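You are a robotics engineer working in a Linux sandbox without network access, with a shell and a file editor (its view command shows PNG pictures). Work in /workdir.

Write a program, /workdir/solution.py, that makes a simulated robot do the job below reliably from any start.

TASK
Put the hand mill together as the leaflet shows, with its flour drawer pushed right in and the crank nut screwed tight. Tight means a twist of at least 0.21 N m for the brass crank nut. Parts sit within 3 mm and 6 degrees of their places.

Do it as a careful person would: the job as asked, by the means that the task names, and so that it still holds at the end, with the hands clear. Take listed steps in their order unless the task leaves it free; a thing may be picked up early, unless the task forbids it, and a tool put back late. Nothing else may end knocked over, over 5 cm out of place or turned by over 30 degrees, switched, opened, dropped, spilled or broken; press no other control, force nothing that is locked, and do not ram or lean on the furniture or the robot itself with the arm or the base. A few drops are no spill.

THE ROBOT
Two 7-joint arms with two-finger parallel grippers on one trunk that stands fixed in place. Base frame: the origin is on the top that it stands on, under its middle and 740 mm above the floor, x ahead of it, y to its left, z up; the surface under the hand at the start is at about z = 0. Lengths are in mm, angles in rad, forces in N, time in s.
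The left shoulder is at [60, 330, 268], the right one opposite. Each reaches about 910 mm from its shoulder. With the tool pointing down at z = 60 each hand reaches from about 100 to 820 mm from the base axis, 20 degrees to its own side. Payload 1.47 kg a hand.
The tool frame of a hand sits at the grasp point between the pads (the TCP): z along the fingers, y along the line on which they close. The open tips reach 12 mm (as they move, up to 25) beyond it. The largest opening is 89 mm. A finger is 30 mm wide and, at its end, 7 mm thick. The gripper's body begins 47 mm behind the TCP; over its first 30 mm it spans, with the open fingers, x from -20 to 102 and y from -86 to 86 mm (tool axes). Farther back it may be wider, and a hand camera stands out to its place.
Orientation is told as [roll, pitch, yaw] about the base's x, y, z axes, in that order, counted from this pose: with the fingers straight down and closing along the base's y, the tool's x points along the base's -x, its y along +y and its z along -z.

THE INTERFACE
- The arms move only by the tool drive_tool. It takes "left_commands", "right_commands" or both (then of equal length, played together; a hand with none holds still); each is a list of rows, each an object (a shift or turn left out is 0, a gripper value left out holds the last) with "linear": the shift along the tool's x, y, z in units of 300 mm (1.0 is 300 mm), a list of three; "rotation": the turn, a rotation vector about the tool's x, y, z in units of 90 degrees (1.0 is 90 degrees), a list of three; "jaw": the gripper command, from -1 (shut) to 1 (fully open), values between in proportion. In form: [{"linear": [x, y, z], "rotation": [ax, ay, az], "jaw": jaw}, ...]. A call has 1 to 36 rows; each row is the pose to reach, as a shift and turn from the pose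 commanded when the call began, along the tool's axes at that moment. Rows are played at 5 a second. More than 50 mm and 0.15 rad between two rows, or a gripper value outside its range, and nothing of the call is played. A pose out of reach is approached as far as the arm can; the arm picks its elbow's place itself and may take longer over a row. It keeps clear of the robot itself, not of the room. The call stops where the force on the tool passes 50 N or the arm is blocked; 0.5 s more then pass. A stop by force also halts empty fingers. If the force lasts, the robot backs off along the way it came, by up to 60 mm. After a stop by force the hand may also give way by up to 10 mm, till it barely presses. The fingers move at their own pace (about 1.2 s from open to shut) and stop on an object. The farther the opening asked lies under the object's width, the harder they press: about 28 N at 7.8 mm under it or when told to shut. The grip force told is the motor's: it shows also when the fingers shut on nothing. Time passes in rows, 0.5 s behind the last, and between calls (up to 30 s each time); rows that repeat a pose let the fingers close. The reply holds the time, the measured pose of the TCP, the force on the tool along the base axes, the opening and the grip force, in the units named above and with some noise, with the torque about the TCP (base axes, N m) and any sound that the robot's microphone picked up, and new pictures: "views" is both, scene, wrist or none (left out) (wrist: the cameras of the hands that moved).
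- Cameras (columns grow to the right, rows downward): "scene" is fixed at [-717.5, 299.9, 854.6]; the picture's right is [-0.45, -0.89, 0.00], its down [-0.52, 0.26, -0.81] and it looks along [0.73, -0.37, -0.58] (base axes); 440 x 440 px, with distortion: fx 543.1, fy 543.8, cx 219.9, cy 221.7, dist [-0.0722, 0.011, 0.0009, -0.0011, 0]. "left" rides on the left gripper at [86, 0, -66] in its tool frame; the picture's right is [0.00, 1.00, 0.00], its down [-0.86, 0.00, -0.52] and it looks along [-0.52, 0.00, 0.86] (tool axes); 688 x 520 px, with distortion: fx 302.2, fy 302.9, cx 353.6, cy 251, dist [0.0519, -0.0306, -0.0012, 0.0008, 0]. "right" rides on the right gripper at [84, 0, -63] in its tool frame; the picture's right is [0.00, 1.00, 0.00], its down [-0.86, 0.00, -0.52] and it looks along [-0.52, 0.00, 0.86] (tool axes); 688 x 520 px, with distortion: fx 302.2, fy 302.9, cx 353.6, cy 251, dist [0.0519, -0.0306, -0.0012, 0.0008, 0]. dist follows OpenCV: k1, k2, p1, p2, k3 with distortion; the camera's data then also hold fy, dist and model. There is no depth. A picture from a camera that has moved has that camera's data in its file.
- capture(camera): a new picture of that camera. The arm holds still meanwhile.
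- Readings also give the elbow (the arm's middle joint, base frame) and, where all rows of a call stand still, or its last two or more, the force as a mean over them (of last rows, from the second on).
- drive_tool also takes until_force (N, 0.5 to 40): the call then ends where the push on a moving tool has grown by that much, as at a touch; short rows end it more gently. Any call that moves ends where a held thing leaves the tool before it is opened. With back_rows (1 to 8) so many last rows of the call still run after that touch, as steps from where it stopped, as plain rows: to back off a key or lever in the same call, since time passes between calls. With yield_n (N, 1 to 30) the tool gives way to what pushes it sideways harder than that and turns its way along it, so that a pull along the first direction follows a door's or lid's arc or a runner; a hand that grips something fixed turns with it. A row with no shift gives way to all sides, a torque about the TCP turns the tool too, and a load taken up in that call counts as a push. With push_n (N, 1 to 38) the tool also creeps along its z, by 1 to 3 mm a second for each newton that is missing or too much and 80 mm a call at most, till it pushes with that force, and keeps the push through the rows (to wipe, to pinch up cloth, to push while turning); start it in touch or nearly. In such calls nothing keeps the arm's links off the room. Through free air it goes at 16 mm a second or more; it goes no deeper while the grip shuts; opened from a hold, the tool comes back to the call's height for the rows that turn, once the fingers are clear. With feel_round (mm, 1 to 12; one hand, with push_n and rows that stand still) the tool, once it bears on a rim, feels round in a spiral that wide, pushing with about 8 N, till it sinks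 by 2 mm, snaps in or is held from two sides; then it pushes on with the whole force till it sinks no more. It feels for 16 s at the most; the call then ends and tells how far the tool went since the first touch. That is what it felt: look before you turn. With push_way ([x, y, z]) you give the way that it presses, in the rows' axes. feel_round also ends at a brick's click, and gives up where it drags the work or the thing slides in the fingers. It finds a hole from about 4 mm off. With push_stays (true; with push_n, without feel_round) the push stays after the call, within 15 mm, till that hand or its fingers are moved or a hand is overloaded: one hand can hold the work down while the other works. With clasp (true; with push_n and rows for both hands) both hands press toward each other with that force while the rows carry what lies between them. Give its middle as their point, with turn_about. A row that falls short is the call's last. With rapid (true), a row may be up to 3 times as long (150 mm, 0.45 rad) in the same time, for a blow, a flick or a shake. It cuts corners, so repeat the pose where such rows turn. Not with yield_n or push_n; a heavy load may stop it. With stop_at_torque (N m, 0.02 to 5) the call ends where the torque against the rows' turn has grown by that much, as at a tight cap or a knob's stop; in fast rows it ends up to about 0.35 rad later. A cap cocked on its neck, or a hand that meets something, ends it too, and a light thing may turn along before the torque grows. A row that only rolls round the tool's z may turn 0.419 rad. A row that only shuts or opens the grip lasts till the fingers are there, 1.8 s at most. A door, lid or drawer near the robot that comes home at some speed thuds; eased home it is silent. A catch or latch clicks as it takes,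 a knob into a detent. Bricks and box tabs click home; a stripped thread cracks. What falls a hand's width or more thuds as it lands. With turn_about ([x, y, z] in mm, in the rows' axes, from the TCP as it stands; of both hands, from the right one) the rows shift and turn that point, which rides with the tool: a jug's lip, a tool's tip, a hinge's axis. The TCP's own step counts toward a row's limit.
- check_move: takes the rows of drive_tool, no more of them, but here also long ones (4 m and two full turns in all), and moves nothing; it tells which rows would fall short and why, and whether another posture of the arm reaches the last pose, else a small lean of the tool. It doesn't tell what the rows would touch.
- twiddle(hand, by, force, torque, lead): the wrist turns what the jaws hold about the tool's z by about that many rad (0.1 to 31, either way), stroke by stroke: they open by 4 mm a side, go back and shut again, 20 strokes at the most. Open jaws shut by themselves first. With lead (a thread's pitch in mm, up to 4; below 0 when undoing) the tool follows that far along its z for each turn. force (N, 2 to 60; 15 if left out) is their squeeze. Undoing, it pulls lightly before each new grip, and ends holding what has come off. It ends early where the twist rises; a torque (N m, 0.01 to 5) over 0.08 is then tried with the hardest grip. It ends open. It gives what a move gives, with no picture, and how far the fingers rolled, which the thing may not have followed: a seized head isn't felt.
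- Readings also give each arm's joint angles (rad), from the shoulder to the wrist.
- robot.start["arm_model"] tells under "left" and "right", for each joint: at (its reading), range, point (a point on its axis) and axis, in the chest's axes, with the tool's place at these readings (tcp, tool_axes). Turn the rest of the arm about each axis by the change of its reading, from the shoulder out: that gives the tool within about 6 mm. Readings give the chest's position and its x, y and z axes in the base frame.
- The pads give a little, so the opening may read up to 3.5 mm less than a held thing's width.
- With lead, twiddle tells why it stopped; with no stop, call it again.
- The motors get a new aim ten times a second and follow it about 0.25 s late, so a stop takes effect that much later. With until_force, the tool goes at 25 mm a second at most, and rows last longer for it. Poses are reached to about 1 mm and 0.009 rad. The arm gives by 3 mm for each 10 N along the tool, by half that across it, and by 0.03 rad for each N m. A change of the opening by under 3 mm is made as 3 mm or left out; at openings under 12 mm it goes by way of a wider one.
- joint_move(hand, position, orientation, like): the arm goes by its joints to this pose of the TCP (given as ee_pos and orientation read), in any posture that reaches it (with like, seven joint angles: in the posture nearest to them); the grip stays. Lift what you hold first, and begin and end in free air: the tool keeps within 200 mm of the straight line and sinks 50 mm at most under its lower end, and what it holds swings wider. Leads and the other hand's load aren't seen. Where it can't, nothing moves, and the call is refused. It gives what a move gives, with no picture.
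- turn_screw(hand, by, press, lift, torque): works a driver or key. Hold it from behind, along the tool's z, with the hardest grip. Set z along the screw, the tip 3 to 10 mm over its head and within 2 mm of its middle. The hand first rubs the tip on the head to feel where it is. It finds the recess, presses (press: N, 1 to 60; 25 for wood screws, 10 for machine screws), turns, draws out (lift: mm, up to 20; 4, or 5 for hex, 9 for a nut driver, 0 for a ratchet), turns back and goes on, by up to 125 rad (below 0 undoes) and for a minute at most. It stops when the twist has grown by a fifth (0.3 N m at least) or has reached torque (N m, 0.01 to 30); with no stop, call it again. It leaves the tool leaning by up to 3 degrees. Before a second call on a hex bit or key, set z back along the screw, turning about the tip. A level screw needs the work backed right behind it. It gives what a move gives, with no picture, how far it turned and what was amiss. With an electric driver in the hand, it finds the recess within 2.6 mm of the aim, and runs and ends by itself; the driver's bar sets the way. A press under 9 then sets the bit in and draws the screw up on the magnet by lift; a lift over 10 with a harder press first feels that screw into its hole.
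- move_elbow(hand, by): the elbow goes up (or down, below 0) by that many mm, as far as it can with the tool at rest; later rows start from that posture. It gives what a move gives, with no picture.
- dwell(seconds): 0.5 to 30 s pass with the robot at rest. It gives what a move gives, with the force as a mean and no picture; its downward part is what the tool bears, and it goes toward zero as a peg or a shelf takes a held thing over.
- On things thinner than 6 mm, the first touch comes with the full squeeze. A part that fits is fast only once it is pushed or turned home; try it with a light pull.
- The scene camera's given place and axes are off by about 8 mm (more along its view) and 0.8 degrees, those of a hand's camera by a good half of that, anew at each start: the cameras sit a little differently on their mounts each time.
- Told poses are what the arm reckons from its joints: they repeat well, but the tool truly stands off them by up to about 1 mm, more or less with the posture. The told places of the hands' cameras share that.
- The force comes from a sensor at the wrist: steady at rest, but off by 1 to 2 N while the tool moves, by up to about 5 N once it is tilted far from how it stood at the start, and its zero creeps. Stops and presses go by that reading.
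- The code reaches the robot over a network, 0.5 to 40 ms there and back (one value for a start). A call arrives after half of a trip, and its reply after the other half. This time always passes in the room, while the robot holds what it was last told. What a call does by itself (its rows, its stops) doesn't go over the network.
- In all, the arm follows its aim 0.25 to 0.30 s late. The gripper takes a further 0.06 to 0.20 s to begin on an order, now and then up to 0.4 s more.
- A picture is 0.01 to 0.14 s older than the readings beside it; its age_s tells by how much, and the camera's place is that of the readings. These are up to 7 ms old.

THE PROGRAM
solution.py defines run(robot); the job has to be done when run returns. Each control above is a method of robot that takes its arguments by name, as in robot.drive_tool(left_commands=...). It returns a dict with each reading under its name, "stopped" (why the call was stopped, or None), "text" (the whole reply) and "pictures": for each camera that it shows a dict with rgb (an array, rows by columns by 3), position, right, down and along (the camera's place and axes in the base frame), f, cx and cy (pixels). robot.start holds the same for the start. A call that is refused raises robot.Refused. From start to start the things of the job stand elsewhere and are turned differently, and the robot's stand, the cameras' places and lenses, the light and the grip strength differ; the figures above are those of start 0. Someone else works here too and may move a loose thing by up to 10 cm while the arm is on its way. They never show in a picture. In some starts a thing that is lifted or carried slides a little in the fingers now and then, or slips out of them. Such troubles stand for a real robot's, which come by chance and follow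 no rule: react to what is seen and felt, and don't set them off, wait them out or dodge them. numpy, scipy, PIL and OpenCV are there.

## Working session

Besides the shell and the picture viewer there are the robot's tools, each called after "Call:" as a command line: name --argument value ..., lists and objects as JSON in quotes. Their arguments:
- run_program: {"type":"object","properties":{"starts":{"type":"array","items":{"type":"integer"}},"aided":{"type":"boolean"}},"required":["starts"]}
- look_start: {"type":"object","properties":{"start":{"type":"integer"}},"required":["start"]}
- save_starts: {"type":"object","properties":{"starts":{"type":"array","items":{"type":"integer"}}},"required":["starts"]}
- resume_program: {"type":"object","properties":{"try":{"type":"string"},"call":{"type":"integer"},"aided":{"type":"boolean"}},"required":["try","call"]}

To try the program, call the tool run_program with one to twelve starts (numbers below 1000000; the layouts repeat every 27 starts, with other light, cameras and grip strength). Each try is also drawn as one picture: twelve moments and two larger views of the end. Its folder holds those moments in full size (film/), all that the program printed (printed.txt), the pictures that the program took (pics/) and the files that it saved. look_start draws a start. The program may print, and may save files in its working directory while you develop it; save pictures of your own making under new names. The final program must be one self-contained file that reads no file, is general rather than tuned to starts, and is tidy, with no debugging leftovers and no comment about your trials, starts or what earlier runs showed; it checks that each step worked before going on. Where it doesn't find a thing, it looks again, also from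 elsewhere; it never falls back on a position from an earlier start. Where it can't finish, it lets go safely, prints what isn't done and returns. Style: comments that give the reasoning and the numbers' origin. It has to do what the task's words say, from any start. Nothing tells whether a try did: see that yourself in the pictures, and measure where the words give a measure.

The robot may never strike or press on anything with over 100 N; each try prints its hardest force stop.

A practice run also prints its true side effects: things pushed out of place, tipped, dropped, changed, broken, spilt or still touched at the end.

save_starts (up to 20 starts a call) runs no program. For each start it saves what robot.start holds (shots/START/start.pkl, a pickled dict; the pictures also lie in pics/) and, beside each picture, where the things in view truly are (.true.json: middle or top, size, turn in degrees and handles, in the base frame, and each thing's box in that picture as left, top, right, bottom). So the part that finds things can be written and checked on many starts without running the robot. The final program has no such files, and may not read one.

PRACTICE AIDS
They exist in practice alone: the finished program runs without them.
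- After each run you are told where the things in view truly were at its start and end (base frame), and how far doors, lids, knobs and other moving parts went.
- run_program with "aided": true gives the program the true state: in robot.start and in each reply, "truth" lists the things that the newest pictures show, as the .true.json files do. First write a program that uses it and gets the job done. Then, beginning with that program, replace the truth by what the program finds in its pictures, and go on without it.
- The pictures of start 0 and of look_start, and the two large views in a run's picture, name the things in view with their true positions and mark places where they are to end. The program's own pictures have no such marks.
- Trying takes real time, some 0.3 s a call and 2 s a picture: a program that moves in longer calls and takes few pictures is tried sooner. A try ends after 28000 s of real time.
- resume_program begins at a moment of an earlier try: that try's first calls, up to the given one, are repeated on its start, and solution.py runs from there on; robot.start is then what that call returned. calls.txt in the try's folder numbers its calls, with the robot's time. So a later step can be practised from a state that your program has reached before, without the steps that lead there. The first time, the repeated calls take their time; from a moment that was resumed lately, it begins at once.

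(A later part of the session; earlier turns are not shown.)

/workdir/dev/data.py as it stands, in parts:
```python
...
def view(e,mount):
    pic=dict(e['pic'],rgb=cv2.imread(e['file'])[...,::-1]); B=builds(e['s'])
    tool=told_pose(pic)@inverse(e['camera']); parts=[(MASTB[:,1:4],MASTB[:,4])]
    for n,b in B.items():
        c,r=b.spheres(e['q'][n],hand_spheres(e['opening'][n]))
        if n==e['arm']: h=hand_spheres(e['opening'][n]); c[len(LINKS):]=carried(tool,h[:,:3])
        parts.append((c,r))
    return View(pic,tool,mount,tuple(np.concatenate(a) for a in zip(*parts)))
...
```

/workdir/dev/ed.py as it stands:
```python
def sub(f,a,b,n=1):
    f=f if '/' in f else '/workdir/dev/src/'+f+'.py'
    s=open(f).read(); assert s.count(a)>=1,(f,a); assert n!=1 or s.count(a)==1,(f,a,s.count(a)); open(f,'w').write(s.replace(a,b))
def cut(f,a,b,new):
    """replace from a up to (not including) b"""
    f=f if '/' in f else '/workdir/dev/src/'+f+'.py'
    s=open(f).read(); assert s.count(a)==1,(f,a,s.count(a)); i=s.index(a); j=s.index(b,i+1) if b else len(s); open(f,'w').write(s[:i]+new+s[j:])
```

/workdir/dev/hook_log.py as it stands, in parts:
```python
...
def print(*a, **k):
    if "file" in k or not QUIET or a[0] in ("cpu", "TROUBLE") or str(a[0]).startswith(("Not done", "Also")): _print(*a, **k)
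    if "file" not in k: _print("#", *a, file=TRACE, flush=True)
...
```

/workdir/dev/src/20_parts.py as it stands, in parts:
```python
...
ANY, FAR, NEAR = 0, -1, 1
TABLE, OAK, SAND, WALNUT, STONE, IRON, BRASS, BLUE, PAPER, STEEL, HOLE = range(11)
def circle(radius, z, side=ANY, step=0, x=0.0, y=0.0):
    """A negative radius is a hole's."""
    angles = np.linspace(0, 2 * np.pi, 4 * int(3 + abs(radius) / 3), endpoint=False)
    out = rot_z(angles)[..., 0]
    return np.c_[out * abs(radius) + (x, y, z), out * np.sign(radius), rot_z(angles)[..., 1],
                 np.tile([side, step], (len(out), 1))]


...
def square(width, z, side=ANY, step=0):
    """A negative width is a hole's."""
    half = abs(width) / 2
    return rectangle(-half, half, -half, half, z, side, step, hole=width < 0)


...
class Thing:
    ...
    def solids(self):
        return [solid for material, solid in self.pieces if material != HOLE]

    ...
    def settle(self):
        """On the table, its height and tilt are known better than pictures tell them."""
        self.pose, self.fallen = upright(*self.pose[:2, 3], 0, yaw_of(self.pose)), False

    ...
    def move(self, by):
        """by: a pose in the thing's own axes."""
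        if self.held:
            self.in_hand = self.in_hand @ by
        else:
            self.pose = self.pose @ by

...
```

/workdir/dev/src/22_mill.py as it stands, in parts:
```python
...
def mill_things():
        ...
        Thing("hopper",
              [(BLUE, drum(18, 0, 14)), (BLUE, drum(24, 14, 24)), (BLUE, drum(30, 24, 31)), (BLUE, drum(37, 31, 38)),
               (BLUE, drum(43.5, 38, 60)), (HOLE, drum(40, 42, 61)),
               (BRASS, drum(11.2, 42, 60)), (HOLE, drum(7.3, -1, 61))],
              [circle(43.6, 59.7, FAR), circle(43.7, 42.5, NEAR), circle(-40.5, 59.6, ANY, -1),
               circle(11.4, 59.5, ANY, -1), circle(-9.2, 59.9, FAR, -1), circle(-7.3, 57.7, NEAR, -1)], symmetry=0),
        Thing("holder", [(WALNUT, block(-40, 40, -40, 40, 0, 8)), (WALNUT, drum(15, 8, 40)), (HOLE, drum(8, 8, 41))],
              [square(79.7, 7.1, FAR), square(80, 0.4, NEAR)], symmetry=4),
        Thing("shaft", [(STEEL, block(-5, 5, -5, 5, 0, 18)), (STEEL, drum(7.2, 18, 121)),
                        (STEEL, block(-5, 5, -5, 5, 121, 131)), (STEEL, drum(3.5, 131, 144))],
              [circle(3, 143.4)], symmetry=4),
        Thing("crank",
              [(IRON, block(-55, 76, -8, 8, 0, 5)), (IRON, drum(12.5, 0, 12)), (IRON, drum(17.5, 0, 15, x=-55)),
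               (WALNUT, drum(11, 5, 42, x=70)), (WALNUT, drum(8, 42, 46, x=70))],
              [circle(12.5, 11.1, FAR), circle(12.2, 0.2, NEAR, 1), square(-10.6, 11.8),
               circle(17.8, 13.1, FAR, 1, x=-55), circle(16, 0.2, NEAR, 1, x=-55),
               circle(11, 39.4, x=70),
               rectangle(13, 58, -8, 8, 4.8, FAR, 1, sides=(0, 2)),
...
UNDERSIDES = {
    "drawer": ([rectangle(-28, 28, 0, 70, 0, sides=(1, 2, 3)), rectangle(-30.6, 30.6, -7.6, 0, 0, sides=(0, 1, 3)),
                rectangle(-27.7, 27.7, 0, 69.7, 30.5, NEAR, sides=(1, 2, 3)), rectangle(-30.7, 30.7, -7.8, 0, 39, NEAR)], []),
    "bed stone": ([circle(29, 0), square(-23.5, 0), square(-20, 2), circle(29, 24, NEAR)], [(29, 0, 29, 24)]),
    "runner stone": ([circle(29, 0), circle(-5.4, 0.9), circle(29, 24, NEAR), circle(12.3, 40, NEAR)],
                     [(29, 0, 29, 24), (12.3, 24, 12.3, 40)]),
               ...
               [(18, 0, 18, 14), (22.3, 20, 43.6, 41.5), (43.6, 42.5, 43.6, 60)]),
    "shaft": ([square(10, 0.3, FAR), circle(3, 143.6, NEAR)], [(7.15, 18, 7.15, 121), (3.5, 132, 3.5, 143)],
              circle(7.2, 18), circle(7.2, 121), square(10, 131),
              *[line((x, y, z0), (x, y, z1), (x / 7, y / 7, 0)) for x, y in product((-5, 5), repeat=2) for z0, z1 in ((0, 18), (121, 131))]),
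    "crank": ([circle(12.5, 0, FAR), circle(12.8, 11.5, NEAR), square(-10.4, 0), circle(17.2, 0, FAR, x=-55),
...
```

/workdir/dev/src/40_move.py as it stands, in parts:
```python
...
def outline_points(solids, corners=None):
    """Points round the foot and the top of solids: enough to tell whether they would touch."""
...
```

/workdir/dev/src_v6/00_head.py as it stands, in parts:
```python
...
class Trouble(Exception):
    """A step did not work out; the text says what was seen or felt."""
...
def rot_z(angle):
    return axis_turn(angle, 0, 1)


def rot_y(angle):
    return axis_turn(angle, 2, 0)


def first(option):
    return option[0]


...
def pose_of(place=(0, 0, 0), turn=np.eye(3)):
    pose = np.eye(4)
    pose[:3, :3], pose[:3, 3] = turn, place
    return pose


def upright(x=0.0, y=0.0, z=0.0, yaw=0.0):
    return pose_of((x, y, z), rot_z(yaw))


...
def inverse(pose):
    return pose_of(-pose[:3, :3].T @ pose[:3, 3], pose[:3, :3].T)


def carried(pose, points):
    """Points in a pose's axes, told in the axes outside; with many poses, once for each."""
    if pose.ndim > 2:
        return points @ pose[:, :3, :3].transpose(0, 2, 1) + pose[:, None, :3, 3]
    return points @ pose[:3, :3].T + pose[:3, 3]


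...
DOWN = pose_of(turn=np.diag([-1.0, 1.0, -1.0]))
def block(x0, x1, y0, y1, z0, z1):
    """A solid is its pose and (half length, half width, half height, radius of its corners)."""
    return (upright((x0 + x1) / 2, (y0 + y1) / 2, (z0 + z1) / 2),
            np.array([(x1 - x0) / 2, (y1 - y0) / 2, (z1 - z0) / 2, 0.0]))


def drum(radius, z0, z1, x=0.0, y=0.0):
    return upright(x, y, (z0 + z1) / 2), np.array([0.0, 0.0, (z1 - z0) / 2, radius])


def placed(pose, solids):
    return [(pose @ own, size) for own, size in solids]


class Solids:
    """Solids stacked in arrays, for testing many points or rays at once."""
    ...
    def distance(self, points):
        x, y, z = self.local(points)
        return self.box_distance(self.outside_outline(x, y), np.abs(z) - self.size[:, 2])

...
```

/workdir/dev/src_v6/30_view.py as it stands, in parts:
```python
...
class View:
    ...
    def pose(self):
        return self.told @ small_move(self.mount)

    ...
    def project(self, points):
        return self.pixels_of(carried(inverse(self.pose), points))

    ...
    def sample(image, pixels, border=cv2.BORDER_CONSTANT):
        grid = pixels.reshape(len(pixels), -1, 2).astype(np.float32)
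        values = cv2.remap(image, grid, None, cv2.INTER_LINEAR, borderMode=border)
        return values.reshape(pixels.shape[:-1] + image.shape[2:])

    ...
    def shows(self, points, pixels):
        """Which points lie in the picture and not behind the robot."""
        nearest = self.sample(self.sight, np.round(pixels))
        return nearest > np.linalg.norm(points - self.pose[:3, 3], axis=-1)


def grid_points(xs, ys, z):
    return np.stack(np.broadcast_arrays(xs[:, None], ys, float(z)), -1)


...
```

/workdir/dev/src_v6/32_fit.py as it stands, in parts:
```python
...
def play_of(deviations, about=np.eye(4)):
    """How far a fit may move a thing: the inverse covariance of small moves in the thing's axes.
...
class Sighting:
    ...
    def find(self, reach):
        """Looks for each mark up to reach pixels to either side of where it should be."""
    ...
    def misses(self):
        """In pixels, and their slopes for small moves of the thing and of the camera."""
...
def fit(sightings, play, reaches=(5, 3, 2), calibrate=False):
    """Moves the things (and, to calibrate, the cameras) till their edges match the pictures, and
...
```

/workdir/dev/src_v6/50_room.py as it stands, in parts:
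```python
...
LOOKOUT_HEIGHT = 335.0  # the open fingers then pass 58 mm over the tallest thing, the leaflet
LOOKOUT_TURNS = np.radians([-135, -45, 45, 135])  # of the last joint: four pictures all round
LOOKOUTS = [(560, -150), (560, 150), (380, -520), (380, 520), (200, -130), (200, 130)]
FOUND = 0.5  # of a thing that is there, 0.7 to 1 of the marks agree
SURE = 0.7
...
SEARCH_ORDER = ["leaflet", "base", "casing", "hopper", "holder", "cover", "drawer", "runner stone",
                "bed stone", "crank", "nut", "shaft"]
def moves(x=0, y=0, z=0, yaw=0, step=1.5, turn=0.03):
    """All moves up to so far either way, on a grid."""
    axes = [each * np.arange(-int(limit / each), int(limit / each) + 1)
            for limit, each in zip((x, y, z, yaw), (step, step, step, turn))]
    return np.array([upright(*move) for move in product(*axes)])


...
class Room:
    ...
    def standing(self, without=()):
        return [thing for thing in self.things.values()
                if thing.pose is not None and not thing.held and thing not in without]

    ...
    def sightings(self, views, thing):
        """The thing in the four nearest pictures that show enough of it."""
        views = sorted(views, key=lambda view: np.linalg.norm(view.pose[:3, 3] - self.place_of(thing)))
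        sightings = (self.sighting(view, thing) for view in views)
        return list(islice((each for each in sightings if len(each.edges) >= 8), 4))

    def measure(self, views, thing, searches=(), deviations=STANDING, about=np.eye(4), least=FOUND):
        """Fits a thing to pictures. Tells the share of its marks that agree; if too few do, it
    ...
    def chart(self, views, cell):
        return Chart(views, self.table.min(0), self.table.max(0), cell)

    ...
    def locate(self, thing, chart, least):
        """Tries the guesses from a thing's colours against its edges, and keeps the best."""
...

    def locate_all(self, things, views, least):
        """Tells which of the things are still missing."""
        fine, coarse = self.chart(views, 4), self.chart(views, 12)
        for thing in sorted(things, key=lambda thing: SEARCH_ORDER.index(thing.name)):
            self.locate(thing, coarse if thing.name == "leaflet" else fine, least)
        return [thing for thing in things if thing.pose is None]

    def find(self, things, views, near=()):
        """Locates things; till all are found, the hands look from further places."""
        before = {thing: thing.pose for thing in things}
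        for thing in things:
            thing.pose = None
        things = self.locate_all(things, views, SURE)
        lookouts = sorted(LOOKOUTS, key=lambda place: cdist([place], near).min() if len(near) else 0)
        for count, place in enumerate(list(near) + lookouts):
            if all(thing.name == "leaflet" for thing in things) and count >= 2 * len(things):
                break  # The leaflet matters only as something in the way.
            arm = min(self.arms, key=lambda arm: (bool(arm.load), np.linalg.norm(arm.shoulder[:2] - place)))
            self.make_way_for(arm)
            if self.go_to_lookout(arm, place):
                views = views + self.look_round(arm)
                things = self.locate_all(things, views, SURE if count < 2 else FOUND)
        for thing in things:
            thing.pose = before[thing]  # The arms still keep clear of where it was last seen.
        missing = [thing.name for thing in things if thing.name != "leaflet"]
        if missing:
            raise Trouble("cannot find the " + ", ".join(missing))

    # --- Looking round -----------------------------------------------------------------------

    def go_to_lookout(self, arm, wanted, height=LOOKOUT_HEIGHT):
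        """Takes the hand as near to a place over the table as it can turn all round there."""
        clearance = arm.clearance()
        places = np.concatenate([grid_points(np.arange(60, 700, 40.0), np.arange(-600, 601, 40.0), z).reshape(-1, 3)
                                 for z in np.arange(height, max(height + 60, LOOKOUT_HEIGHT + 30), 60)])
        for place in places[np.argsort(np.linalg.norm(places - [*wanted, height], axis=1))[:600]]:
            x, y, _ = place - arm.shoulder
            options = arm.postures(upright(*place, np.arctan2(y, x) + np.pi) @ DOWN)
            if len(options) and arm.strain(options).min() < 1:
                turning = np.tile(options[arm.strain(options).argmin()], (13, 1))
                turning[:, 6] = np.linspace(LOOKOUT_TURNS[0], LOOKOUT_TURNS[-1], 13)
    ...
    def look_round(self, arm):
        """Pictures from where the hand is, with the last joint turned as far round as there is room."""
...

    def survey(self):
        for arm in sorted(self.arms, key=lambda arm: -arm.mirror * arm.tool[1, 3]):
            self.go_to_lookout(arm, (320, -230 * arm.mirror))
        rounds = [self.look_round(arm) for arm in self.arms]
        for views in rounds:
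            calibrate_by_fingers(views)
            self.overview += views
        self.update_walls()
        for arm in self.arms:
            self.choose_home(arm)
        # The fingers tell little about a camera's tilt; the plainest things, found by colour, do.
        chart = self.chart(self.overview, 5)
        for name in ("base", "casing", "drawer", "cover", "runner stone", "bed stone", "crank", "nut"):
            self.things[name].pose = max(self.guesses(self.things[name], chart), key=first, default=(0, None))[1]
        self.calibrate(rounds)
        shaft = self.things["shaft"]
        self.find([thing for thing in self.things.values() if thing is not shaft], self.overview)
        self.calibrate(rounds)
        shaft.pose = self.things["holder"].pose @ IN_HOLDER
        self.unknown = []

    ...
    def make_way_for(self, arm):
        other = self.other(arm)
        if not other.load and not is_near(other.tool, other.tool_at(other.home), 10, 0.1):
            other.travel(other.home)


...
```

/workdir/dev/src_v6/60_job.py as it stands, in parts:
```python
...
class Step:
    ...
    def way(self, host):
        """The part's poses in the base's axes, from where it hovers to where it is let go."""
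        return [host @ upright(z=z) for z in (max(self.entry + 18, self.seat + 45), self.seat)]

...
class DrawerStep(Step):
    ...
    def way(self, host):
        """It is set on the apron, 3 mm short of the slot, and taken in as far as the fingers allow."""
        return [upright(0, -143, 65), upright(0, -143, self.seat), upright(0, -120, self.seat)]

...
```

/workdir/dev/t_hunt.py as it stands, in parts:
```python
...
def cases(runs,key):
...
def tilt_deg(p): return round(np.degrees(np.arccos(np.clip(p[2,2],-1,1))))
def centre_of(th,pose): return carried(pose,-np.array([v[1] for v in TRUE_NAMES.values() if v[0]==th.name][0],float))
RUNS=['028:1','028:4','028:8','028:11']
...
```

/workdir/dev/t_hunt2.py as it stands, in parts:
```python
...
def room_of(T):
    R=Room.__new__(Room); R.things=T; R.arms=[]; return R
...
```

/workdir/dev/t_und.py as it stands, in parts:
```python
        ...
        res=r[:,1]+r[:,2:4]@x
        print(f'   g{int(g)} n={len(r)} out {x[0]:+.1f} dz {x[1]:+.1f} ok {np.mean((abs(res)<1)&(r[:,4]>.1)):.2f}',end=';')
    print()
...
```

View /workdir/dev/v.png

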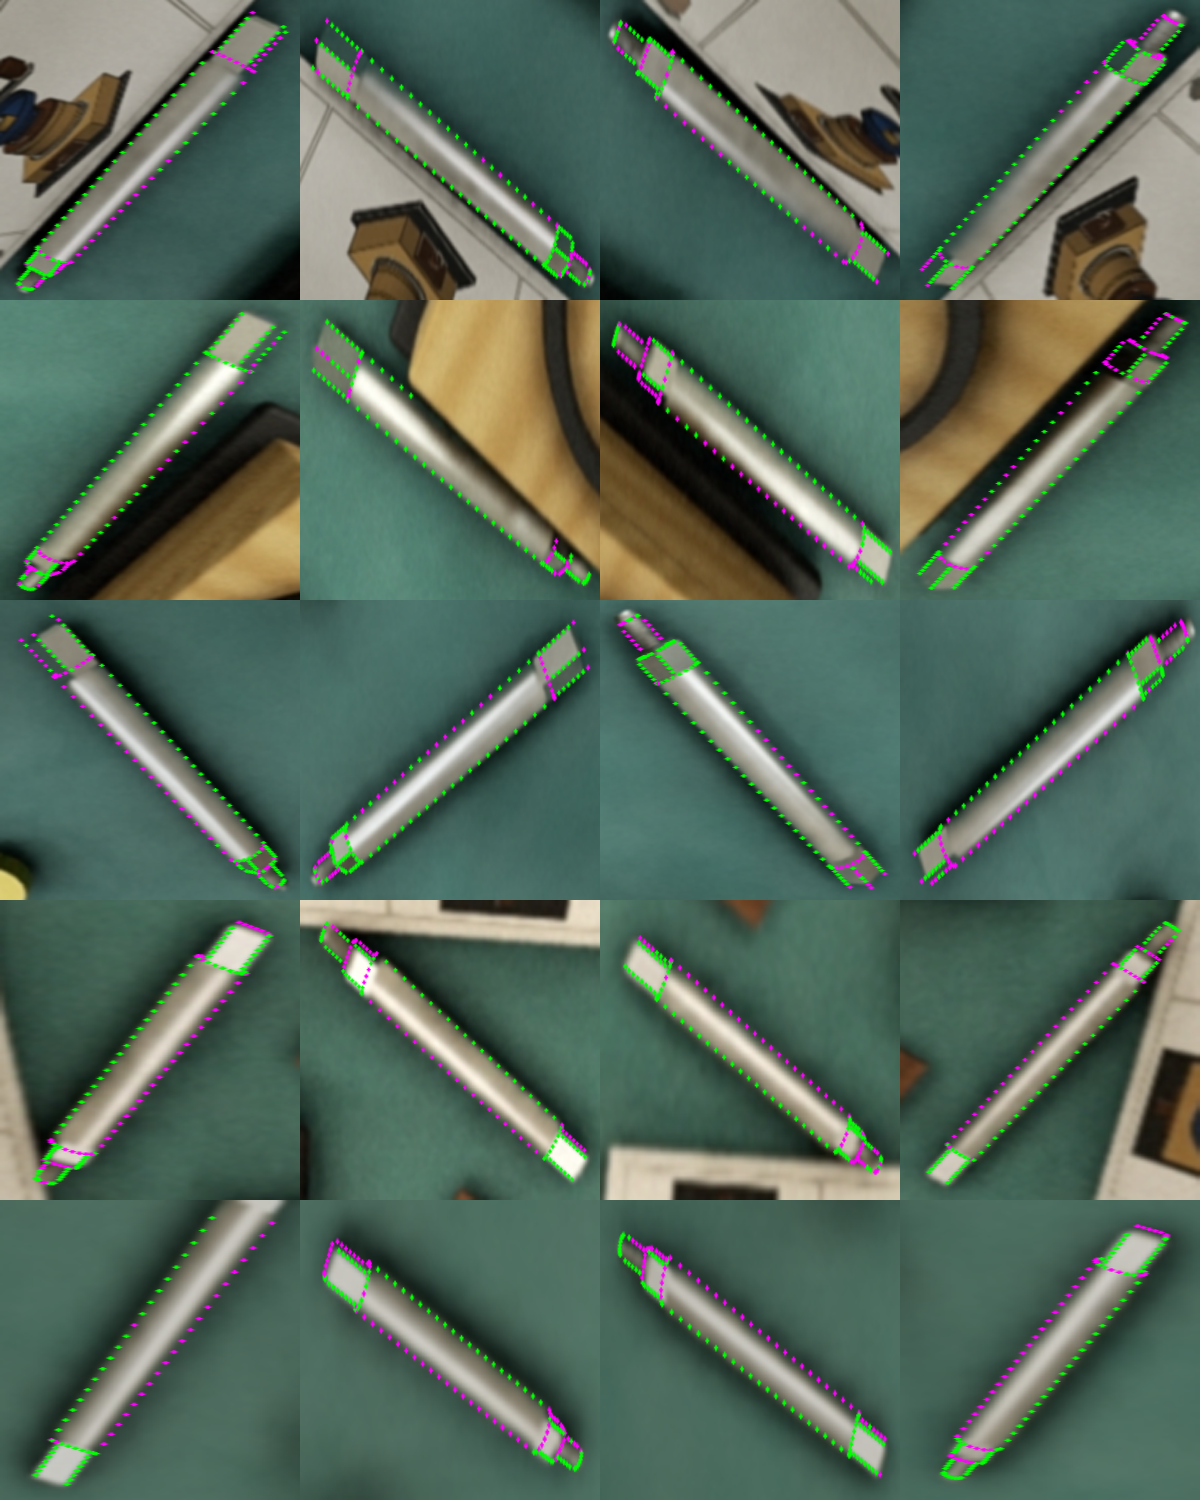

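```bash
cd /workdir/dev; cat > t_sh2.py <<'EOF'
from t_hunt2 import *
rows=[]
for r,n,es,t,T in list(cases(RUNS,'close')):
    if n!='shaft': continue
    th=T[n]; vs=[view(e,e['mount']) for e in es]; R=room_of(T); th.fallen=True
    h=np.radians(t['yaw']+(90 if r=='028:11' else -90)); th.pose=upright(*t['centre'][:2],7.2,h)@pose_of(turn=rot_y(np.pi/2))@upright(z=-72)
    sh=R.measure(vs,th,[moves(yaw=0.8)],[1,1,1,.01,.01,.2],pose_of(th.middle),least=0); print(r,sh,centre_of(th,th.pose)-t['centre'])
    for s in R.sightings(vs,th):
        s.find(4); m,J=s.misses(); rows.append(np.c_[s.edges[:,11],m,(J[:,:3]*s.edges[:,3:6]).sum(1),J[:,2],s.weight])
rows=np.concatenate(rows)
for g in np.unique(rows[:,0]):
    r=rows[rows[:,0]==g]; x=np.zeros(2)
    for sc in (3,2,1,.7):
        w=r[:,4]/(1+((r[:,1]+r[:,2:4]@x)/sc)**2)**2; H=r[:,2:4].T*w@r[:,2:4]+np.eye(2)*0.5; x=-np.linalg.solve(H,r[:,2:4].T*w@r[:,1])
    res=r[:,1]+r[:,2:4]@x
    print(f'   g{int(g)} n={len(r)} out {x[0]:+.1f} dz {x[1]:+.1f} ok {np.mean((abs(res)<1)&(r[:,4]>.1)):.2f}', np.percentile(r[:,1],[10,25,50,75,90]).round(1))
EOF
python3 t_sh2.py
```

```text
028:4 0.6659959758551308 [-0.02  0.33  0.35]
028:8 0.6630901287553648 [-0.31  0.74 -0.12]
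028:11 0.65234375 [0.03 0.17 0.29]
   g0 n=18 out -0.4 dz +0.3 ok 0.72 [-1.3  0.2  0.6  0.8  0.9]
   g100 n=1 out -0.1 dz +0.5 ok 1.00 [1.1 1.1 1.1 1.1 1.1]
   g101 n=75 out -0.4 dz -0.1 ok 0.85 [-0.3  0.   0.3  0.7  1.6]
   g150 n=129 out -0.8 dz +0.3 ok 0.60 [-0.9  0.1  0.8  1.4  2.1]
   g151 n=131 out -0.5 dz -1.4 ok 0.24 [-2.6 -1.   0.7  2.9  3.7]
   g152 n=142 out -1.2 dz -1.6 ok 0.65 [-2.5 -0.9  2.1  2.9  3.4]
   g153 n=84 out +0.1 dz +0.0 ok 0.95 [-0.5 -0.4 -0.2  0.1  0.4]
   g154 n=59 out +0.0 dz -0.0 ok 0.86 [-0.5 -0.4  0.   0.2  1.2]
   g155 n=84 out +0.1 dz +0.0 ok 0.99 [-0.4 -0.3 -0.1  0.1  0.2]
   g156 n=59 out -0.0 dz +0.0 ok 0.90 [-0.5 -0.3 -0.   0.2  1. ]
   g157 n=27 out +0.1 dz -0.0 ok 0.56 [-0.5 -0.3 -0.   0.2  3.2]
   g158 n=18 out +0.1 dz -0.0 ok 0.56 [-0.5 -0.1  0.3  3.1  3.8]
   g159 n=47 out +0.0 dz +0.0 ok 0.62 [-0.4 -0.1  0.   2.3  2.8]
   g160 n=26 out -1.0 dz -0.0 ok 0.15 [-0.3  0.2  1.5  2.8  3.6]
   g207 n=488 out -0.2 dz +0.0 ok 0.76 [-0.2  0.   0.4  1.   2.8]
   g208 n=112 out -0.7 dz +0.0 ok 0.71 [-0.   0.4  1.2  1.7  2.9]
```

```bash
cd /workdir/dev; cat > /tmp/e.py <<'EOF'
from ed import *
sub('22_mill','''drum(7.2, 18, 121)),
                        (STEEL, block(-5, 5, -5, 5, 121, 131)), (STEEL, drum(3.5, 131, 144))],''','''drum(7.2, 18, 119)),
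                        (STEEL, block(-5, 5, -5, 5, 119, 129.5)), (STEEL, drum(3.2, 129.5, 144))],''')
sub('22_mill','''[(7.15, 18, 7.15, 121), (3.5, 132, 3.5, 143)],
              circle(7.2, 18), circle(7.2, 121), square(10, 131),''','''[(7, 18, 7, 119), (2.9, 131, 2.9, 143)],
              circle(6.8, 18), circle(6.8, 119), square(9.8, 129.4),''')
sub('22_mill','((0, 18), (121, 131))','((0, 18), (119, 129.5))')
sub('22_mill','circle(3, 143.6, NEAR)','circle(2.8, 143.5, NEAR)')
EOF
PYTHONPATH=. python3 /tmp/e.py; python3 t_sh2.py;  python3 t_hunt2.py shaft
```

```text
028:4 0.7939262472885033 [0.1  0.39 0.27]
028:8 0.7328918322295805 [-0.37  0.66  0.19]
028:11 0.7034764826175869 [0.03 0.42 0.41]
   g0 n=28 out -1.0 dz +0.2 ok 0.79 [-0.4  0.1  0.5  1.1  1.4]
   g100 n=1 out -0.1 dz +0.7 ok 1.00 [1.5 1.5 1.5 1.5 1.5]
   g101 n=53 out -0.5 dz +0.2 ok 0.83 [-0.8 -0.4  0.   0.7  1.5]
   g150 n=118 out -0.5 dz +0.4 ok 0.63 [-1.3 -0.3  0.6  1.3  2.2]
   g151 n=125 out +0.2 dz -0.7 ok 0.75 [-1.7 -1.3  0.1  0.9  1.5]
   g152 n=139 out -1.0 dz -0.2 ok 0.65 [-1.6 -0.1  0.7  1.4  1.9]
   g153 n=84 out +0.1 dz +0.0 ok 0.94 [-0.5 -0.4 -0.1  0.   0.4]
   g154 n=60 out -0.0 dz -0.0 ok 0.98 [-0.5 -0.2  0.   0.2  0.5]
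   g155 n=84 out +0.0 dz +0.0 ok 0.96 [-0.4 -0.2 -0.   0.2  0.4]
   g156 n=59 out +0.1 dz +0.0 ok 1.00 [-0.5 -0.2 -0.1  0.   0.3]
   g157 n=27 out +0.1 dz -0.0 ok 0.56 [-0.6 -0.4 -0.1  0.4  3.2]
   g158 n=18 out -0.0 dz -0.0 ok 0.67 [-0.4 -0.1  0.3  3.3  3.8]
   g159 n=47 out +0.0 dz +0.0 ok 0.62 [-0.4 -0.2  0.1  2.3  2.5]
   g160 n=26 out -0.1 dz -0.0 ok 0.46 [-0.6 -0.2  0.5  2.8  3.2]
   g207 n=410 out -0.1 dz +0.0 ok 0.74 [-0.3 -0.1  0.2  1.   2.6]
   g208 n=136 out -0.1 dz +0.0 ok 0.82 [-0.6 -0.2  0.2  0.7  1.6]
028:4 shaft 90 1.5 s [(0.39, 0.6, 88, 91), (0.37, 0.5, -4, 92)] [0.8 0.9 0. ] -89
028:8 shaft 90 1.8 s [(0.51, 0.73, 213, 90), (0.48, 0.43, -57, 91)] [-0.4  0.7  0.2] -90
028:11 shaft 90 1.9 s [(0.63, 0.69, 187, 90), (0.58, 0.47, -25, 89)] [0.1 0.8 0.6] 90
024:3 shaft 90 1.9 s [(0.63, 0.6, 94, 87), (0.59, 0.47, -27, 91)] [-1.3  3.8  3.9] 90
024:6 shaft 90 1.6 s [(0.57, 0.72, 191, 90), (0.54, 0.52, 22, 91)] [-0.2  1.1 -0.6] -90
```

```bash
cd /workdir/dev; cat > src/36_hunt.py <<'EOF'


# ---------------------------------------------------------------------------------------------
# Finding a part that has fallen, and may lie any way up
# ---------------------------------------------------------------------------------------------

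def hull_mask(shape, pixels):
    mask = np.zeros(shape, np.uint8)
    return cv2.fillConvexPoly(mask, cv2.convexHull(np.int32(pixels)), 1) if len(pixels) else mask


def evidence_of(thing, view, known):
    """For each pixel, the logarithm of the odds that it shows the thing rather than the table or
    one of the known things: from -3.3 to 3.3. What lies beyond the table tells nothing."""
    def likeness(each):
        materials = {material for material, _ in each.pieces} - {HOLE}
        return np.max([view.likeness(material) for material in materials], axis=0) / np.float32(255)

    shape, background = view.table.shape, view.likeness(TABLE) / np.float32(255)
    table = hull_mask(shape, np.argwhere(cv2.erode(np.uint8(view.table), np.ones((7, 7))).T))
    for other in known:
        outlines = (view.project(outline_points([solid], 24)) for solid in placed(other.pose, other.solids))
        covered = np.max([hull_mask(shape, pixels[pixels[:, 0] > -1000]) for pixels in outlines], axis=0)
        if covered.any():
            background = np.maximum(background, cv2.dilate(covered, np.ones((5, 5))) * (0.04 + likeness(other)))
            table |= covered
    return table * np.log((0.04 + likeness(thing)) / (0.04 + background))


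def is_flat(poses):
    return np.abs(poses[:, 2, 2]) > 1 - 1e-9


class Cutout:
    """The evidence round a place, as a camera that looks straight at the place would see it."""

    def __init__(self, view, evidence, centre, reach, cell):
        eye = view.pose[:3, 3]
        camera = pose_of(eye, Rotation.align_vectors([centre - eye], [[0, 0, 1]])[0].as_matrix())
        distance, self.half = np.linalg.norm(centre - eye), int(reach / cell)
        self.to_camera, self.focal = inverse(camera), np.float32(distance / cell)
        offsets = cell * np.arange(-self.half, self.half + 1)
        plane = carried(camera, grid_points(offsets, offsets, distance))
        pixels = view.project(plane)
        self.evidence = view.sample(evidence, pixels) * view.shows(plane, pixels)

    def covered(self, poses, points):
        """For each pose, the sum of the evidence in the cells that the points cover."""
        x, y, z = np.moveaxis(np.float32(self.to_camera @ poses)[:, :3] @ points, 1, 0)
        rows, columns = (np.int32(each * self.focal / z + self.half + 0.5).clip(0, 2 * self.half) for each in (x, y))
        cells = np.zeros((len(poses), self.evidence.size), np.float32)
        np.put_along_axis(cells, rows * len(self.evidence) + columns, 1, axis=1)
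        return cells @ self.evidence.ravel()


class Hunt:
    """Finds the poses in which a thing's outlines cover most of the evidence for it."""

    def __init__(self, thing, views, known):
        self.thing, self.views, self.random = thing, views, np.random.default_rng(0)
        self.evidence = [evidence_of(thing, view, known) for view in views]
        # About 1500 grains stand for the thing; they cover about 200 cells of a cutout.
        self.spacing = 2 * (len(thing.grains(2)[0]) / 1500) ** (1 / 3)
        grains = thing.grains(self.spacing)[0]
        self.grains = np.float32(np.c_[grains, np.ones(len(grains))].T)
        self.solids = [solid for other in known for solid in placed(other.pose, other.solids)]
        self.solids.append(block(-2000, 2000, -2000, 2000, -200, 0))
        self.cutouts = self.supports = None

    def places(self):
        """Up to three places, on or near a support, at which the pictures agree on evidence."""
        x, y, _ = np.mean([view.pose[:3, 3] for view in self.views], axis=0)
        offsets, radius = np.arange(-480, 481, 6.0), self.thing.radius
        points = np.array([grid_points(x + offsets, y + offsets, z) for z in np.arange(8, 290, 12)])
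        total, weights = np.zeros((2,) + points.shape[:-1], np.float32)
        for view, evidence in zip(self.views, self.evidence):
            for layer, sums, count in zip(points, total, weights):
                pixels = view.project(layer)
                shown = view.shows(layer, pixels)
                sums += view.sample(evidence, pixels) * shown
                count += shown
        agreed = (total / np.maximum(weights, 2)).clip(0) ** 2
        scores = np.array([cv2.GaussianBlur(layer, (0, 0), radius / 18) for layer in agreed]).ravel()
        order = np.argsort(-scores)[:20000]
        points, scores = points.reshape(-1, 3)[order], scores[order]
        gaps = Solids(self.solids).distance(points).min(1)
        scores *= (0 < gaps) & (gaps < 0.7 * radius)
        places, least = [], max(0.25, 0.2 * scores.max())
        while len(places) < 3 and scores.max() > least:
            places.append(points[scores.argmax()])
            scores *= np.linalg.norm(points - places[-1], axis=1) > 1.3 * radius
        return places

    def scores(self, poses):
        """Up to 0.8 for a perfect outline. A part neither floats nor reaches into anything, and
        most parts come to rest flat on their top or foot."""
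        batches = np.array_split(poses, 1 + len(poses) // 200)
        covered = np.concatenate([sum(cutout.covered(batch, self.grains) for cutout in self.cutouts) for batch in batches])
        gaps = self.supports.distance(carried(poses, outline_points(self.thing.solids))).min((1, 2))
        return covered / (700 * len(self.cutouts)) - 0.01 * np.abs(gaps) + 0.06 * is_flat(poses)

    def shaken(self, poses, by):
        """Shifted and turned at random, by about this share of the thing's size; flat poses stay flat."""
        shifts, turns = self.random.normal(0, by, (2, len(poses), 3)) * (self.random.random((2, len(poses), 1)) < 0.7)
        turns[is_flat(poses), :2] = 0
        moved = poses.copy()
        moved[:, :3, :3] = Rotation.from_rotvec(1.5 * turns).as_matrix() @ poses[:, :3, :3]
        moved[:, :3, 3] += shifts * self.thing.radius + (poses - moved)[:, :3, :3] @ self.thing.middle
        return moved

    def poses_near(self, place):
        """Many poses are tried at random; ever fewer of them, turned different ways, are improved."""
        thing, reach = self.thing, 1.5 * self.thing.radius + 15
        self.cutouts = [Cutout(view, evidence, place, reach, 1.25 * self.spacing)
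                        for view, evidence in zip(self.views, self.evidence)]
        self.supports = Solids(self.solids[-1:] + [solid for solid in self.solids if Solids([solid]).distance(place) < reach])
        turns = list(Rotation.random(1500 if thing.symmetry == 1 else 300, self.random).as_matrix())
        turns += [turn @ flip for turn in rot_z(np.arange(0, 6.2, 0.2)) for flip in (np.eye(3), DOWN[:3, :3])]
        poses = np.array([pose_of(place - turn @ thing.middle, turn) for turn in turns])
        scores = self.scores(poses)
        for count, tries, steps in ((100, 8, (0.2, 0.2, 0.15, 0.1)), (24, 12, (0.15, 0.1, 0.1, 0.06, 0.06, 0.04)),
                                    (8, 20, (0.05, 0.04, 0.03, 0.02, 0.02, 0.01))):
            order = np.argsort(-scores)
            axes = poses[order, :3, (0 if thing.symmetry == 1 else 2):3].reshape(len(order), -1)
            axes = np.c_[axes, is_flat(poses[order])]
            kept = order[~np.tril(cdist(axes, axes) < 1.2 / count ** 0.5, -1).any(1)][:count]
            poses, scores = poses[kept], scores[kept]
            for step in steps:
                tried = self.shaken(np.repeat(poses, tries, 0), step)
                results = self.scores(tried).reshape(-1, tries)
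                better = results.max(1) > scores
                poses[better] = tried.reshape(-1, tries, 4, 4)[better, results[better].argmax(1)]
                scores = np.maximum(scores, results.max(1))
        return poses[scores > max(scores.max() - 0.2, 0.05)]
EOF
cat > /tmp/e.py <<'EOF'
from ed import *
cut('50_room','    def locate_all(self','    # --- Looking round','''    def locate_all(self, things, views, least):
        """Tells which of the things are still missing."""
        fine, coarse = self.chart(views, 4), self.chart(views, 12)
        for thing in sorted(things, key=lambda thing: SEARCH_ORDER.index(thing.name)):
            if not thing.fallen:
                self.locate(thing, coarse if thing.name == "leaflet" else fine, least)
        return [thing for thing in things if thing.pose is None]

    def locate_fallen(self, thing, views):
        """Outlines tell roughly how a part may lie, its edges decide. Tells the share that agrees."""
        hunt, options = Hunt(thing, views, self.standing([thing])), [(-np.inf, 0, None)]
        deviations, middle = [3, 3, 3, 4 / thing.radius, 4 / thing.radius, 0.2], pose_of(thing.middle)
        for place in hunt.places():
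            for thing.pose in hunt.poses_near(place):
                fit(self.sightings(views, thing), {thing: play_of(deviations, middle)}, (6, 4))
                share = self.measure(views, thing, [moves(z=3, yaw=0.8)] * (thing.symmetry == 4), deviations, middle, 0)
                # The marks for it, less those against it: upside down, the nut has just a few more.
                marks = (2 * share - 1) * sum(len(each.edges) for each in self.sightings(views, thing))
                options.append((marks + 500 * hunt.scores(thing.pose[None])[0], share, thing.pose))
        _, share, thing.pose = max(options, key=first)
        return share

    def hunt(self, thing, views):
        """Looks for a part any way up, and makes sure from close by. Tells whether it was found."""
        fallen, thing.fallen = thing.fallen, True
        for look in range(4):
            share = self.locate_fallen(thing, views)
            if look and share > FOUND:
                if thing.name == "casing" and thing.pose[2, 2] < 0:
                    thing.move(upright(z=thing.height) @ DOWN)  # It is the same either way up.
                if thing.on_table:
                    thing.settle()
                return True
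            if share < (0.4 if look else 0.25):
                break
            *place, height = carried(thing.pose, thing.middle)
            views = self.look_from(place, height + CLOSE_LOOK) or views
        thing.pose, thing.fallen = None, fallen
        return False

    def find(self, things, views, near=None):
        """Locates things; till all are found, the hands look from further places.

        near: once parts have been handled, the places to look first. Parts may then lie any way up.
        """
        before, newest = {thing: thing.pose for thing in things}, views
        for thing in things:
            thing.pose = None
        lookouts = list(near) + sorted(LOOKOUTS, key=lambda place: cdist([place], near).min()) if near else LOOKOUTS
        for count, place in enumerate(lookouts + [None]):
            things = self.locate_all(things, views, SURE if count < 3 else FOUND)
            things = [thing for thing in things if not (near and newest and thing.name in UNDERSIDES and self.hunt(thing, newest))]
            # The leaflet matters only as something in the way.
            if place is None or (all(thing.name == "leaflet" for thing in things) and count >= 2 * len(things)):
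                break
            newest = self.look_from(place)
            views = views + newest
        for thing in things:
            thing.pose = before[thing]  # The arms still keep clear of where it was last seen.
        missing = [thing.name for thing in things if thing.name != "leaflet"]
        if missing:
            raise Trouble("cannot find the " + ", ".join(missing))

''')
sub('50_room','''    def survey(self):''','''    def look_from(self, place, height=LOOKOUT_HEIGHT):
        """The pictures that the nearer free hand takes over a place, if it gets there."""
        arm = min(self.arms, key=lambda arm: (bool(arm.load), np.linalg.norm(arm.shoulder[:2] - place)))
        self.make_way_for(arm)
        return self.look_round(arm) if self.go_to_lookout(arm, place, height) else []

    def survey(self):''')
sub('50_room','''LOOKOUT_TURNS =''','''CLOSE_LOOK = 140.0  # from that far over a part, a pixel is 0.75 mm
LOOKOUT_TURNS =''')
EOF
PYTHONPATH=. python3 /tmp/e.py
cat > t_hunt3.py <<'EOF'
from t_hunt2 import *
only=sys.argv[1].split(',') if len(sys.argv)>1 else None
_pl=Hunt.places
def pl(self):
    t=time.time(); P=_pl(self); print('   places',[(p-C).round() for p in P],round(time.time()-t,1),end=''); return P
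Hunt.places=pl
for r,n,es,t,T in list(cases(RUNS,'close'))+list(cases(RUNS+['024:3','024:6'],'dropped')):
    if only and n not in only: continue
    th=T[n]; vs=[view(e,e['mount']) for e in es]; R=room_of(T); th.fallen=True; C=np.array(t['centre'])
    print(r,'close' if 'close' in es[0] else 'far',n,t['tilt'],end=''); t0=time.time(); sh=R.locate_fallen(th,vs)
    print(' ->',round(sh,2),th.pose is not None and (tilt_deg(th.pose),(centre_of(th,th.pose)-C).round(1)),round(time.time()-t0,1),'s')
EOF
python3 t_hunt3.py | sed 's/array//g'
```

```text
028:1 close cover 0   places [([ 9., 25.,  6.]), ([ 15., -29.,  -6.]), ([-39.,  -5.,  -6.])] 0.2 -> 0.83 (0, ([-0.6,  0.8, -0.6])) 2.8 s
028:1 close casing 0   places [([ 19., -22.,  -1.]), ([-35.,  26.,  -1.]), ([31., 44., 23.])] 0.2 -> 0.94 (180, ([-0.1,  1. ,  0.4])) 3.2 s
028:1 close bed stone 0   places [([-225.,  -51.,   32.]), ([-3., 15.,  8.]), ([  3., -27.,   8.])] 0.2 -> 0.84 (0, ([0.4, 0.3, 0.3])) 4.3 s
028:1 close drawer 0   places [([ 10.,  -5., -12.])] 0.2 -> 0.72 (1, ([-0.7, -0.1, -0.6])) 1.8 s
028:1 close runner stone 134   places [([-11.,   5.,  -3.]), ([-299.,   59.,  -15.]), ([-191., -433.,   33.])] 0.2 -> 0.8 (134, ([-0.2,  1. ,  0.3])) 3.6 s
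028:4 close bed stone 180   places [([12.,  5.,  8.]), ([-24., -13.,  -4.]), ([-300.,   -1.,   44.])] 0.2 -> 0.87 (179, ([0.4, 0.1, 0.1])) 4.1 s
028:4 close casing 5   places [([ 28., -12.,  -4.]), ([-26.,  30., -16.])] 0.2 -> 0.98 (5, ([0.8, 0.4, 0.4])) 2.6 s
028:4 close crank 167   places [([19., 45., 11.]), ([-23., -51.,  23.]), ([-149.,   27.,   47.])] 0.2 -> 0.61 (165, ([-0.8,  0.5,  0.3])) 3.8 s
028:4 close drawer 0   places [([ -8.,  14., -12.]), ([  4., 518.,  12.]), ([ -2., 596., -12.])] 0.2 -> 0.69 (1, ([-0. , -1.2,  0.3])) 2.9 s
028:4 close shaft 90   places [([ -74., -227.,   13.]), ([-500.,   37.,   25.]), ([-416., -185.,   37.])] 0.2 -> 0.65 (117, ([-417. , -193.7,   29.1])) 3.0 s
028:8 close shaft 90   places [([-296.,   -4.,   49.]), ([-26., -10.,   1.]), ([-374.,  218.,   25.])] 0.2 -> 0.59 (90, ([-5.3, -1.2,  0.3])) 3.5 s
028:8 close nut 180   places [([ 8.,  0., -1.]), ([-16.,   0.,  -1.])] 0.2 -> 0.86 (179, ([-0.8,  0.2, -0.8])) 2.5 s
028:8 close drawer 90   places [([ -8., -14.,   2.])] 0.2 -> 0.86 (90, ([-1.1, -0.4, -0.3])) 1.6 s
028:8 close hopper 0   places [([ 13., -20.,   2.]), ([-23.,  40.,   2.]), ([-173.,  232.,    2.])] 0.2 -> 0.97 (0, ([-0.9, -0.1,  0.2])) 3.3 s
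028:8 close casing 90   places [([-20.,   2., -10.]), ([-368., -136.,  -10.]), ([-434., -148.,  -34.])] 0.2 -> 0.77 (90, ([-1.3,  0.8, -0.7])) 2.4 s
028:8 close cover 0   places [([-15.,  22.,   6.]), ([ 21., -20.,   6.]), ([-33., -32.,  -6.])] 0.2 -> 0.79 (0, ([-1.6, -0.2, -0.5])) 2.4 s
028:8 close crank 0   places [([-40., -19., -15.]), ([ 56.,  23., -15.]), ([ -64., -109.,   33.])] 0.2 -> 0.9 (0, ([-0.7, -0.1,  0.2])) 2.7 s
028:11 close casing 90   places [([ -8., -12., -10.]), ([  4.,  54., -34.])] 0.2 -> 0.65 (89, ([-0.7, -0.6, -0.9])) 2.6 s
028:11 close shaft 90   places [([2., 6., 1.]), ([-376.,  -66.,   25.]), ([-202., -396.,    1.])] 0.2 -> 0.56 (90, ([0.5, 4.4, 0.6])) 3.5 s
028:11 close hopper 59   places [([-8.,  1.,  1.]), ([286., 241.,  25.]), ([ 52., -23., -23.])] 0.2 -> 0.9 (60, ([-0.5,  0.3,  0.7])) 3.3 s
028:11 close runner stone 90   places [([-73., 511.,   3.]), ([-13., -11.,  -9.]), ([359.,  19., -21.])] 0.2 -> 0.68 (89, ([-0.5,  0.1, -1.3])) 3.6 s
028:11 close nut 0   places [([ 1.,  4., -1.])] 0.2 -> 0.98 (1, ([-0.3,  0.5, -0.4])) 1.9 s
028:11 close bed stone 0   places [([-14.,  -8.,   8.]), ([22., 10., -4.]), ([ -44., -158.,   -4.])] 0.3 -> 0.91 (0, ([-0.4, -0.3, -0.6])) 3.5 s
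028:1 far cover 0   places [([19., 18.,  6.]), ([-35.,   6.,  -6.]), ([  7., -36.,  -6.])] 0.2 -> 0.96 (1, ([-0.2,  0.8,  0.4])) 2.8 s
028:1 far casing 0   places [([31., -7., 11.]), ([ 103., -355.,  155.]), ([ 133., -451.,   95.])] 0.2 -> 0.98 (0, ([-0.1,  0.9,  0.2])) 2.7 s
028:1 far bed stone 0   places [([-2., 15.,  8.]), ([ 16., -21.,  -4.]), ([-242.,  195.,   -4.])] 0.3 -> 0.99 (0, ([ 0.4,  0.4, -0.5])) 4.9 s
028:1 far drawer 0   places [([ 11.,  -8., -12.]), ([  71., -416.,   12.])] 0.2 -> 0.97 (1, ([-0.6,  0.3,  0.4])) 2.4 s
028:1 far runner stone 134   places [([-7.,  7., -3.]), ([-247.,   85.,  -15.]), ([-289.,   61.,  -15.])] 0.2 -> 0.89 (134, ([-0.5,  1.1,  0.5])) 4.2 s
028:4 far bed stone 180   places [([14., -8.,  8.]), ([-22.,  10.,  -4.]), ([-364.,  -44.,   -4.])] 0.2 -> 0.98 (1, ([-0.1,  0.3, -0.2])) 5.0 s
028:4 far casing 5   places [([ 28., -17.,   8.]), ([-32.,  19.,   8.]), ([208., -23., 152.])] 0.3 -> 0.99 (5, ([0.6, 0.9, 0.6])) 3.1 s
028:4 far crank 167   places [([18., 42., 11.]), ([ 264., -270.,   -1.]), ([306., 192., 155.])] 0.2 -> 0.77 (167, ([-0.7,  1.4, -1.9])) 3.7 s
028:4 far drawer 0   places [([ -2., 510., -12.]), ([ -8.,  12., -12.]), ([-14., 444.,  36.])] 0.2 -> 0.96 (0, ([-0. , -0.1,  1.9])) 3.4 s
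028:4 far shaft 90   places [([ -78., -228.,   13.]), ([-420.,  342.,   37.]), ([-420., -264.,   37.])] 0.3 -> 0.47 (110, ([-448. , -261.3,   21.8])) 3.6 s
028:8 far shaft 90   places [([-320.,  -53.,   49.]), ([-410.,  211.,   37.]), ([-26., -11.,   1.])] 0.2 -> 0.72 (90, ([-0.2, -0.1, -1.4])) 4.0 s
028:8 far nut 180   places [([-2.,  5., -1.]), ([ -2., -19.,  -1.])] 0.2 -> 0.88 (178, ([-0.9,  0.3,  0.4])) 2.5 s
028:8 far drawer 90   places [([-3., -9.,  2.]), ([561., -27., -22.]), ([489., -15.,  14.])] 0.2 -> 0.87 (90, ([-0.9, -0. ,  0.8])) 3.1 s
028:8 far hopper 0   places [([26.,  0.,  2.]), ([-34.,  24., -22.]), ([284., -54., -22.])] 0.3 -> 0.89 (1, ([-0.8, -0.4,  0.2])) 3.6 s
028:8 far casing 90   places [([-18., -13., -10.]), ([18., 35., 26.]), ([-384., -163.,  -34.])] 0.3 -> 0.88 (89, ([-1. ,  1.6,  1.6])) 3.2 s
028:8 far cover 0   places [([-5., 24.,  6.]), ([  7., -30.,  -6.]), ([-47., -12.,  -6.])] 0.2 -> 0.94 (0, ([-1.4,  0. ,  0. ])) 2.8 s
028:8 far crank 0   places [([-42., -20., -15.]), ([54., 22., -3.]), ([  30., -200.,    9.])] 0.3 -> 0.88 (1, ([-0.3,  0.3,  1.4])) 3.6 s
028:11 far casing 90   places [([ -2., -14., -10.]), ([-32.,  22.,  50.]), ([118.,  94., -10.])] 0.3 -> 0.89 (88, ([ 0.3, -1.1, -1.7])) 3.3 s
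028:11 far shaft 90   places [([-383.,  -12.,   37.]), ([-395.,  540.,   61.]), ([1., 6., 1.])] 0.3 -> 0.77 (91, ([-1. ,  0.1, -1.2])) 3.9 s
028:11 far hopper 59   places [([ -5.,  -2., -11.]), ([145., 256., -11.]), ([ 97., 208.,   1.])] 0.2 -> 0.83 (60, ([-0.4,  0.2,  0.1])) 4.1 s
028:11 far runner stone 90   places [([-59., 512.,  15.]), ([-11., -10.,  -9.]), ([-59., -40., -21.])] 0.3 -> 0.8 (90, ([-0.5,  0.1, -1.2])) 4.3 s
028:11 far nut 0   places [([-1., -5., -1.]), ([ 59., 241.,  -1.]), ([ 23., 187.,  -1.])] 0.2 -> 0.96 (2, ([-0.6,  0.6, -0.8])) 3.1 s
028:11 far bed stone 0   places [([-17.,   3.,   8.]), ([ 19., -15.,  -4.]), ([-449., -141.,   -4.])] 0.2 -> 0.97 (0, ([-0.4, -0.5, -1.2])) 4.2 s
024:3 far hopper 0   places [([24., -7., 26.]), ([-12.,  29., -22.]), ([-12., -43., -22.])] 0.3 -> 0.92 (0, ([-1. ,  0.5,  0.4])) 4.6 s
024:3 far nut 180   places [([ 5., -1., -1.]), ([-19.,  -1.,  -1.])] 0.3 -> 0.92 (178, ([0.4, 0.3, 0.2])) 2.8 s
024:3 far shaft 90   places [([ 7., -9.,  1.]), ([-539.,  111.,   73.]), ([-497., -159.,   37.])] 0.3 -> 0.68 (90, ([0.1, 0.1, 0.8])) 4.2 s
024:3 far casing 14   places [([35.,  2.,  2.]), ([-13.,  50.,  26.]), ([ 71., 140., 146.])] 0.3 -> 0.95 (14, ([0.1, 0.4, 0.4])) 3.6 s
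024:3 far bed stone 0   places [([  9., -12.,   8.]), ([-9., 24., -4.]), ([-21.,   6.,  32.])] 0.3 -> 0.99 (0, ([ 0.4,  0.1, -0.4])) 5.6 s
024:3 far crank 45   places [([-240.,   84.,   23.]), ([-18., -18., -13.]), ([174., 222., 143.])] 0.2 -> 0.81 (44, ([ 0.9,  0.1, -0. ])) 4.1 s
024:3 far runner stone 0   places [([  4.,  -5., -12.]), ([-200.,   19.,  -12.]), ([334., 139., -12.])] 0.2 -> 0.98 (0, ([0.1, 0.2, 0.7])) 4.0 s
024:6 far hopper 0   places [([25., -6.,  2.]), ([-23.,  42., -10.])] 0.2 -> 0.91 (0, ([-0.5,  0.2, -0.4])) 3.3 s
024:6 far shaft 90   places [([-349.,  115.,   37.]), ([  5., -11.,   1.]), ([-277.,  115.,  109.])] 0.3 -> 0.68 (90, ([-0.5,  1.1, -0.4])) 4.4 s
024:6 far bed stone 0   places [([-10.,  -7.,  -4.]), ([26., 11.,  8.]), ([-10.,  35.,   8.])] 0.3 -> 1.0 (0, ([ 0.5,  1. , -1.2])) 5.1 s
024:6 far nut 0   places [([-5., -1., -1.]), ([193., 245.,  71.]), ([19., -1., -1.])] 0.3 -> 0.96 (1, ([-0.1,  0.2, -0.7])) 3.2 s
024:6 far runner stone 0   places [([-1., -8.,  0.]), ([-259.,  124.,    0.]), ([-289.,   88.,  -12.])] 0.2 -> 0.99 (0, ([-0.1,  0.2, -0.2])) 4.2 s
024:6 far crank 90   places [([-325.,  194.,   41.]), ([-55.,  32.,  -7.]), ([ 29., -40.,   5.])] 0.3 -> 0.82 (88, ([-0.2,  1. , -0.6])) 4.4 s
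024:6 far casing 0   places [([-22.,  23.,  -1.]), ([ 14., -37.,  -1.]), ([260.,  83.,  83.])] 0.3 -> 0.95 (0, ([ 0.5,  0.1, -0.8])) 3.2 s
024:6 far drawer 0   places [([ -6., -10., -12.]), ([390.,  14.,   0.])] 0.3 -> 0.98 (1, ([-0.2, -0.7, -1. ])) 2.8 s
```

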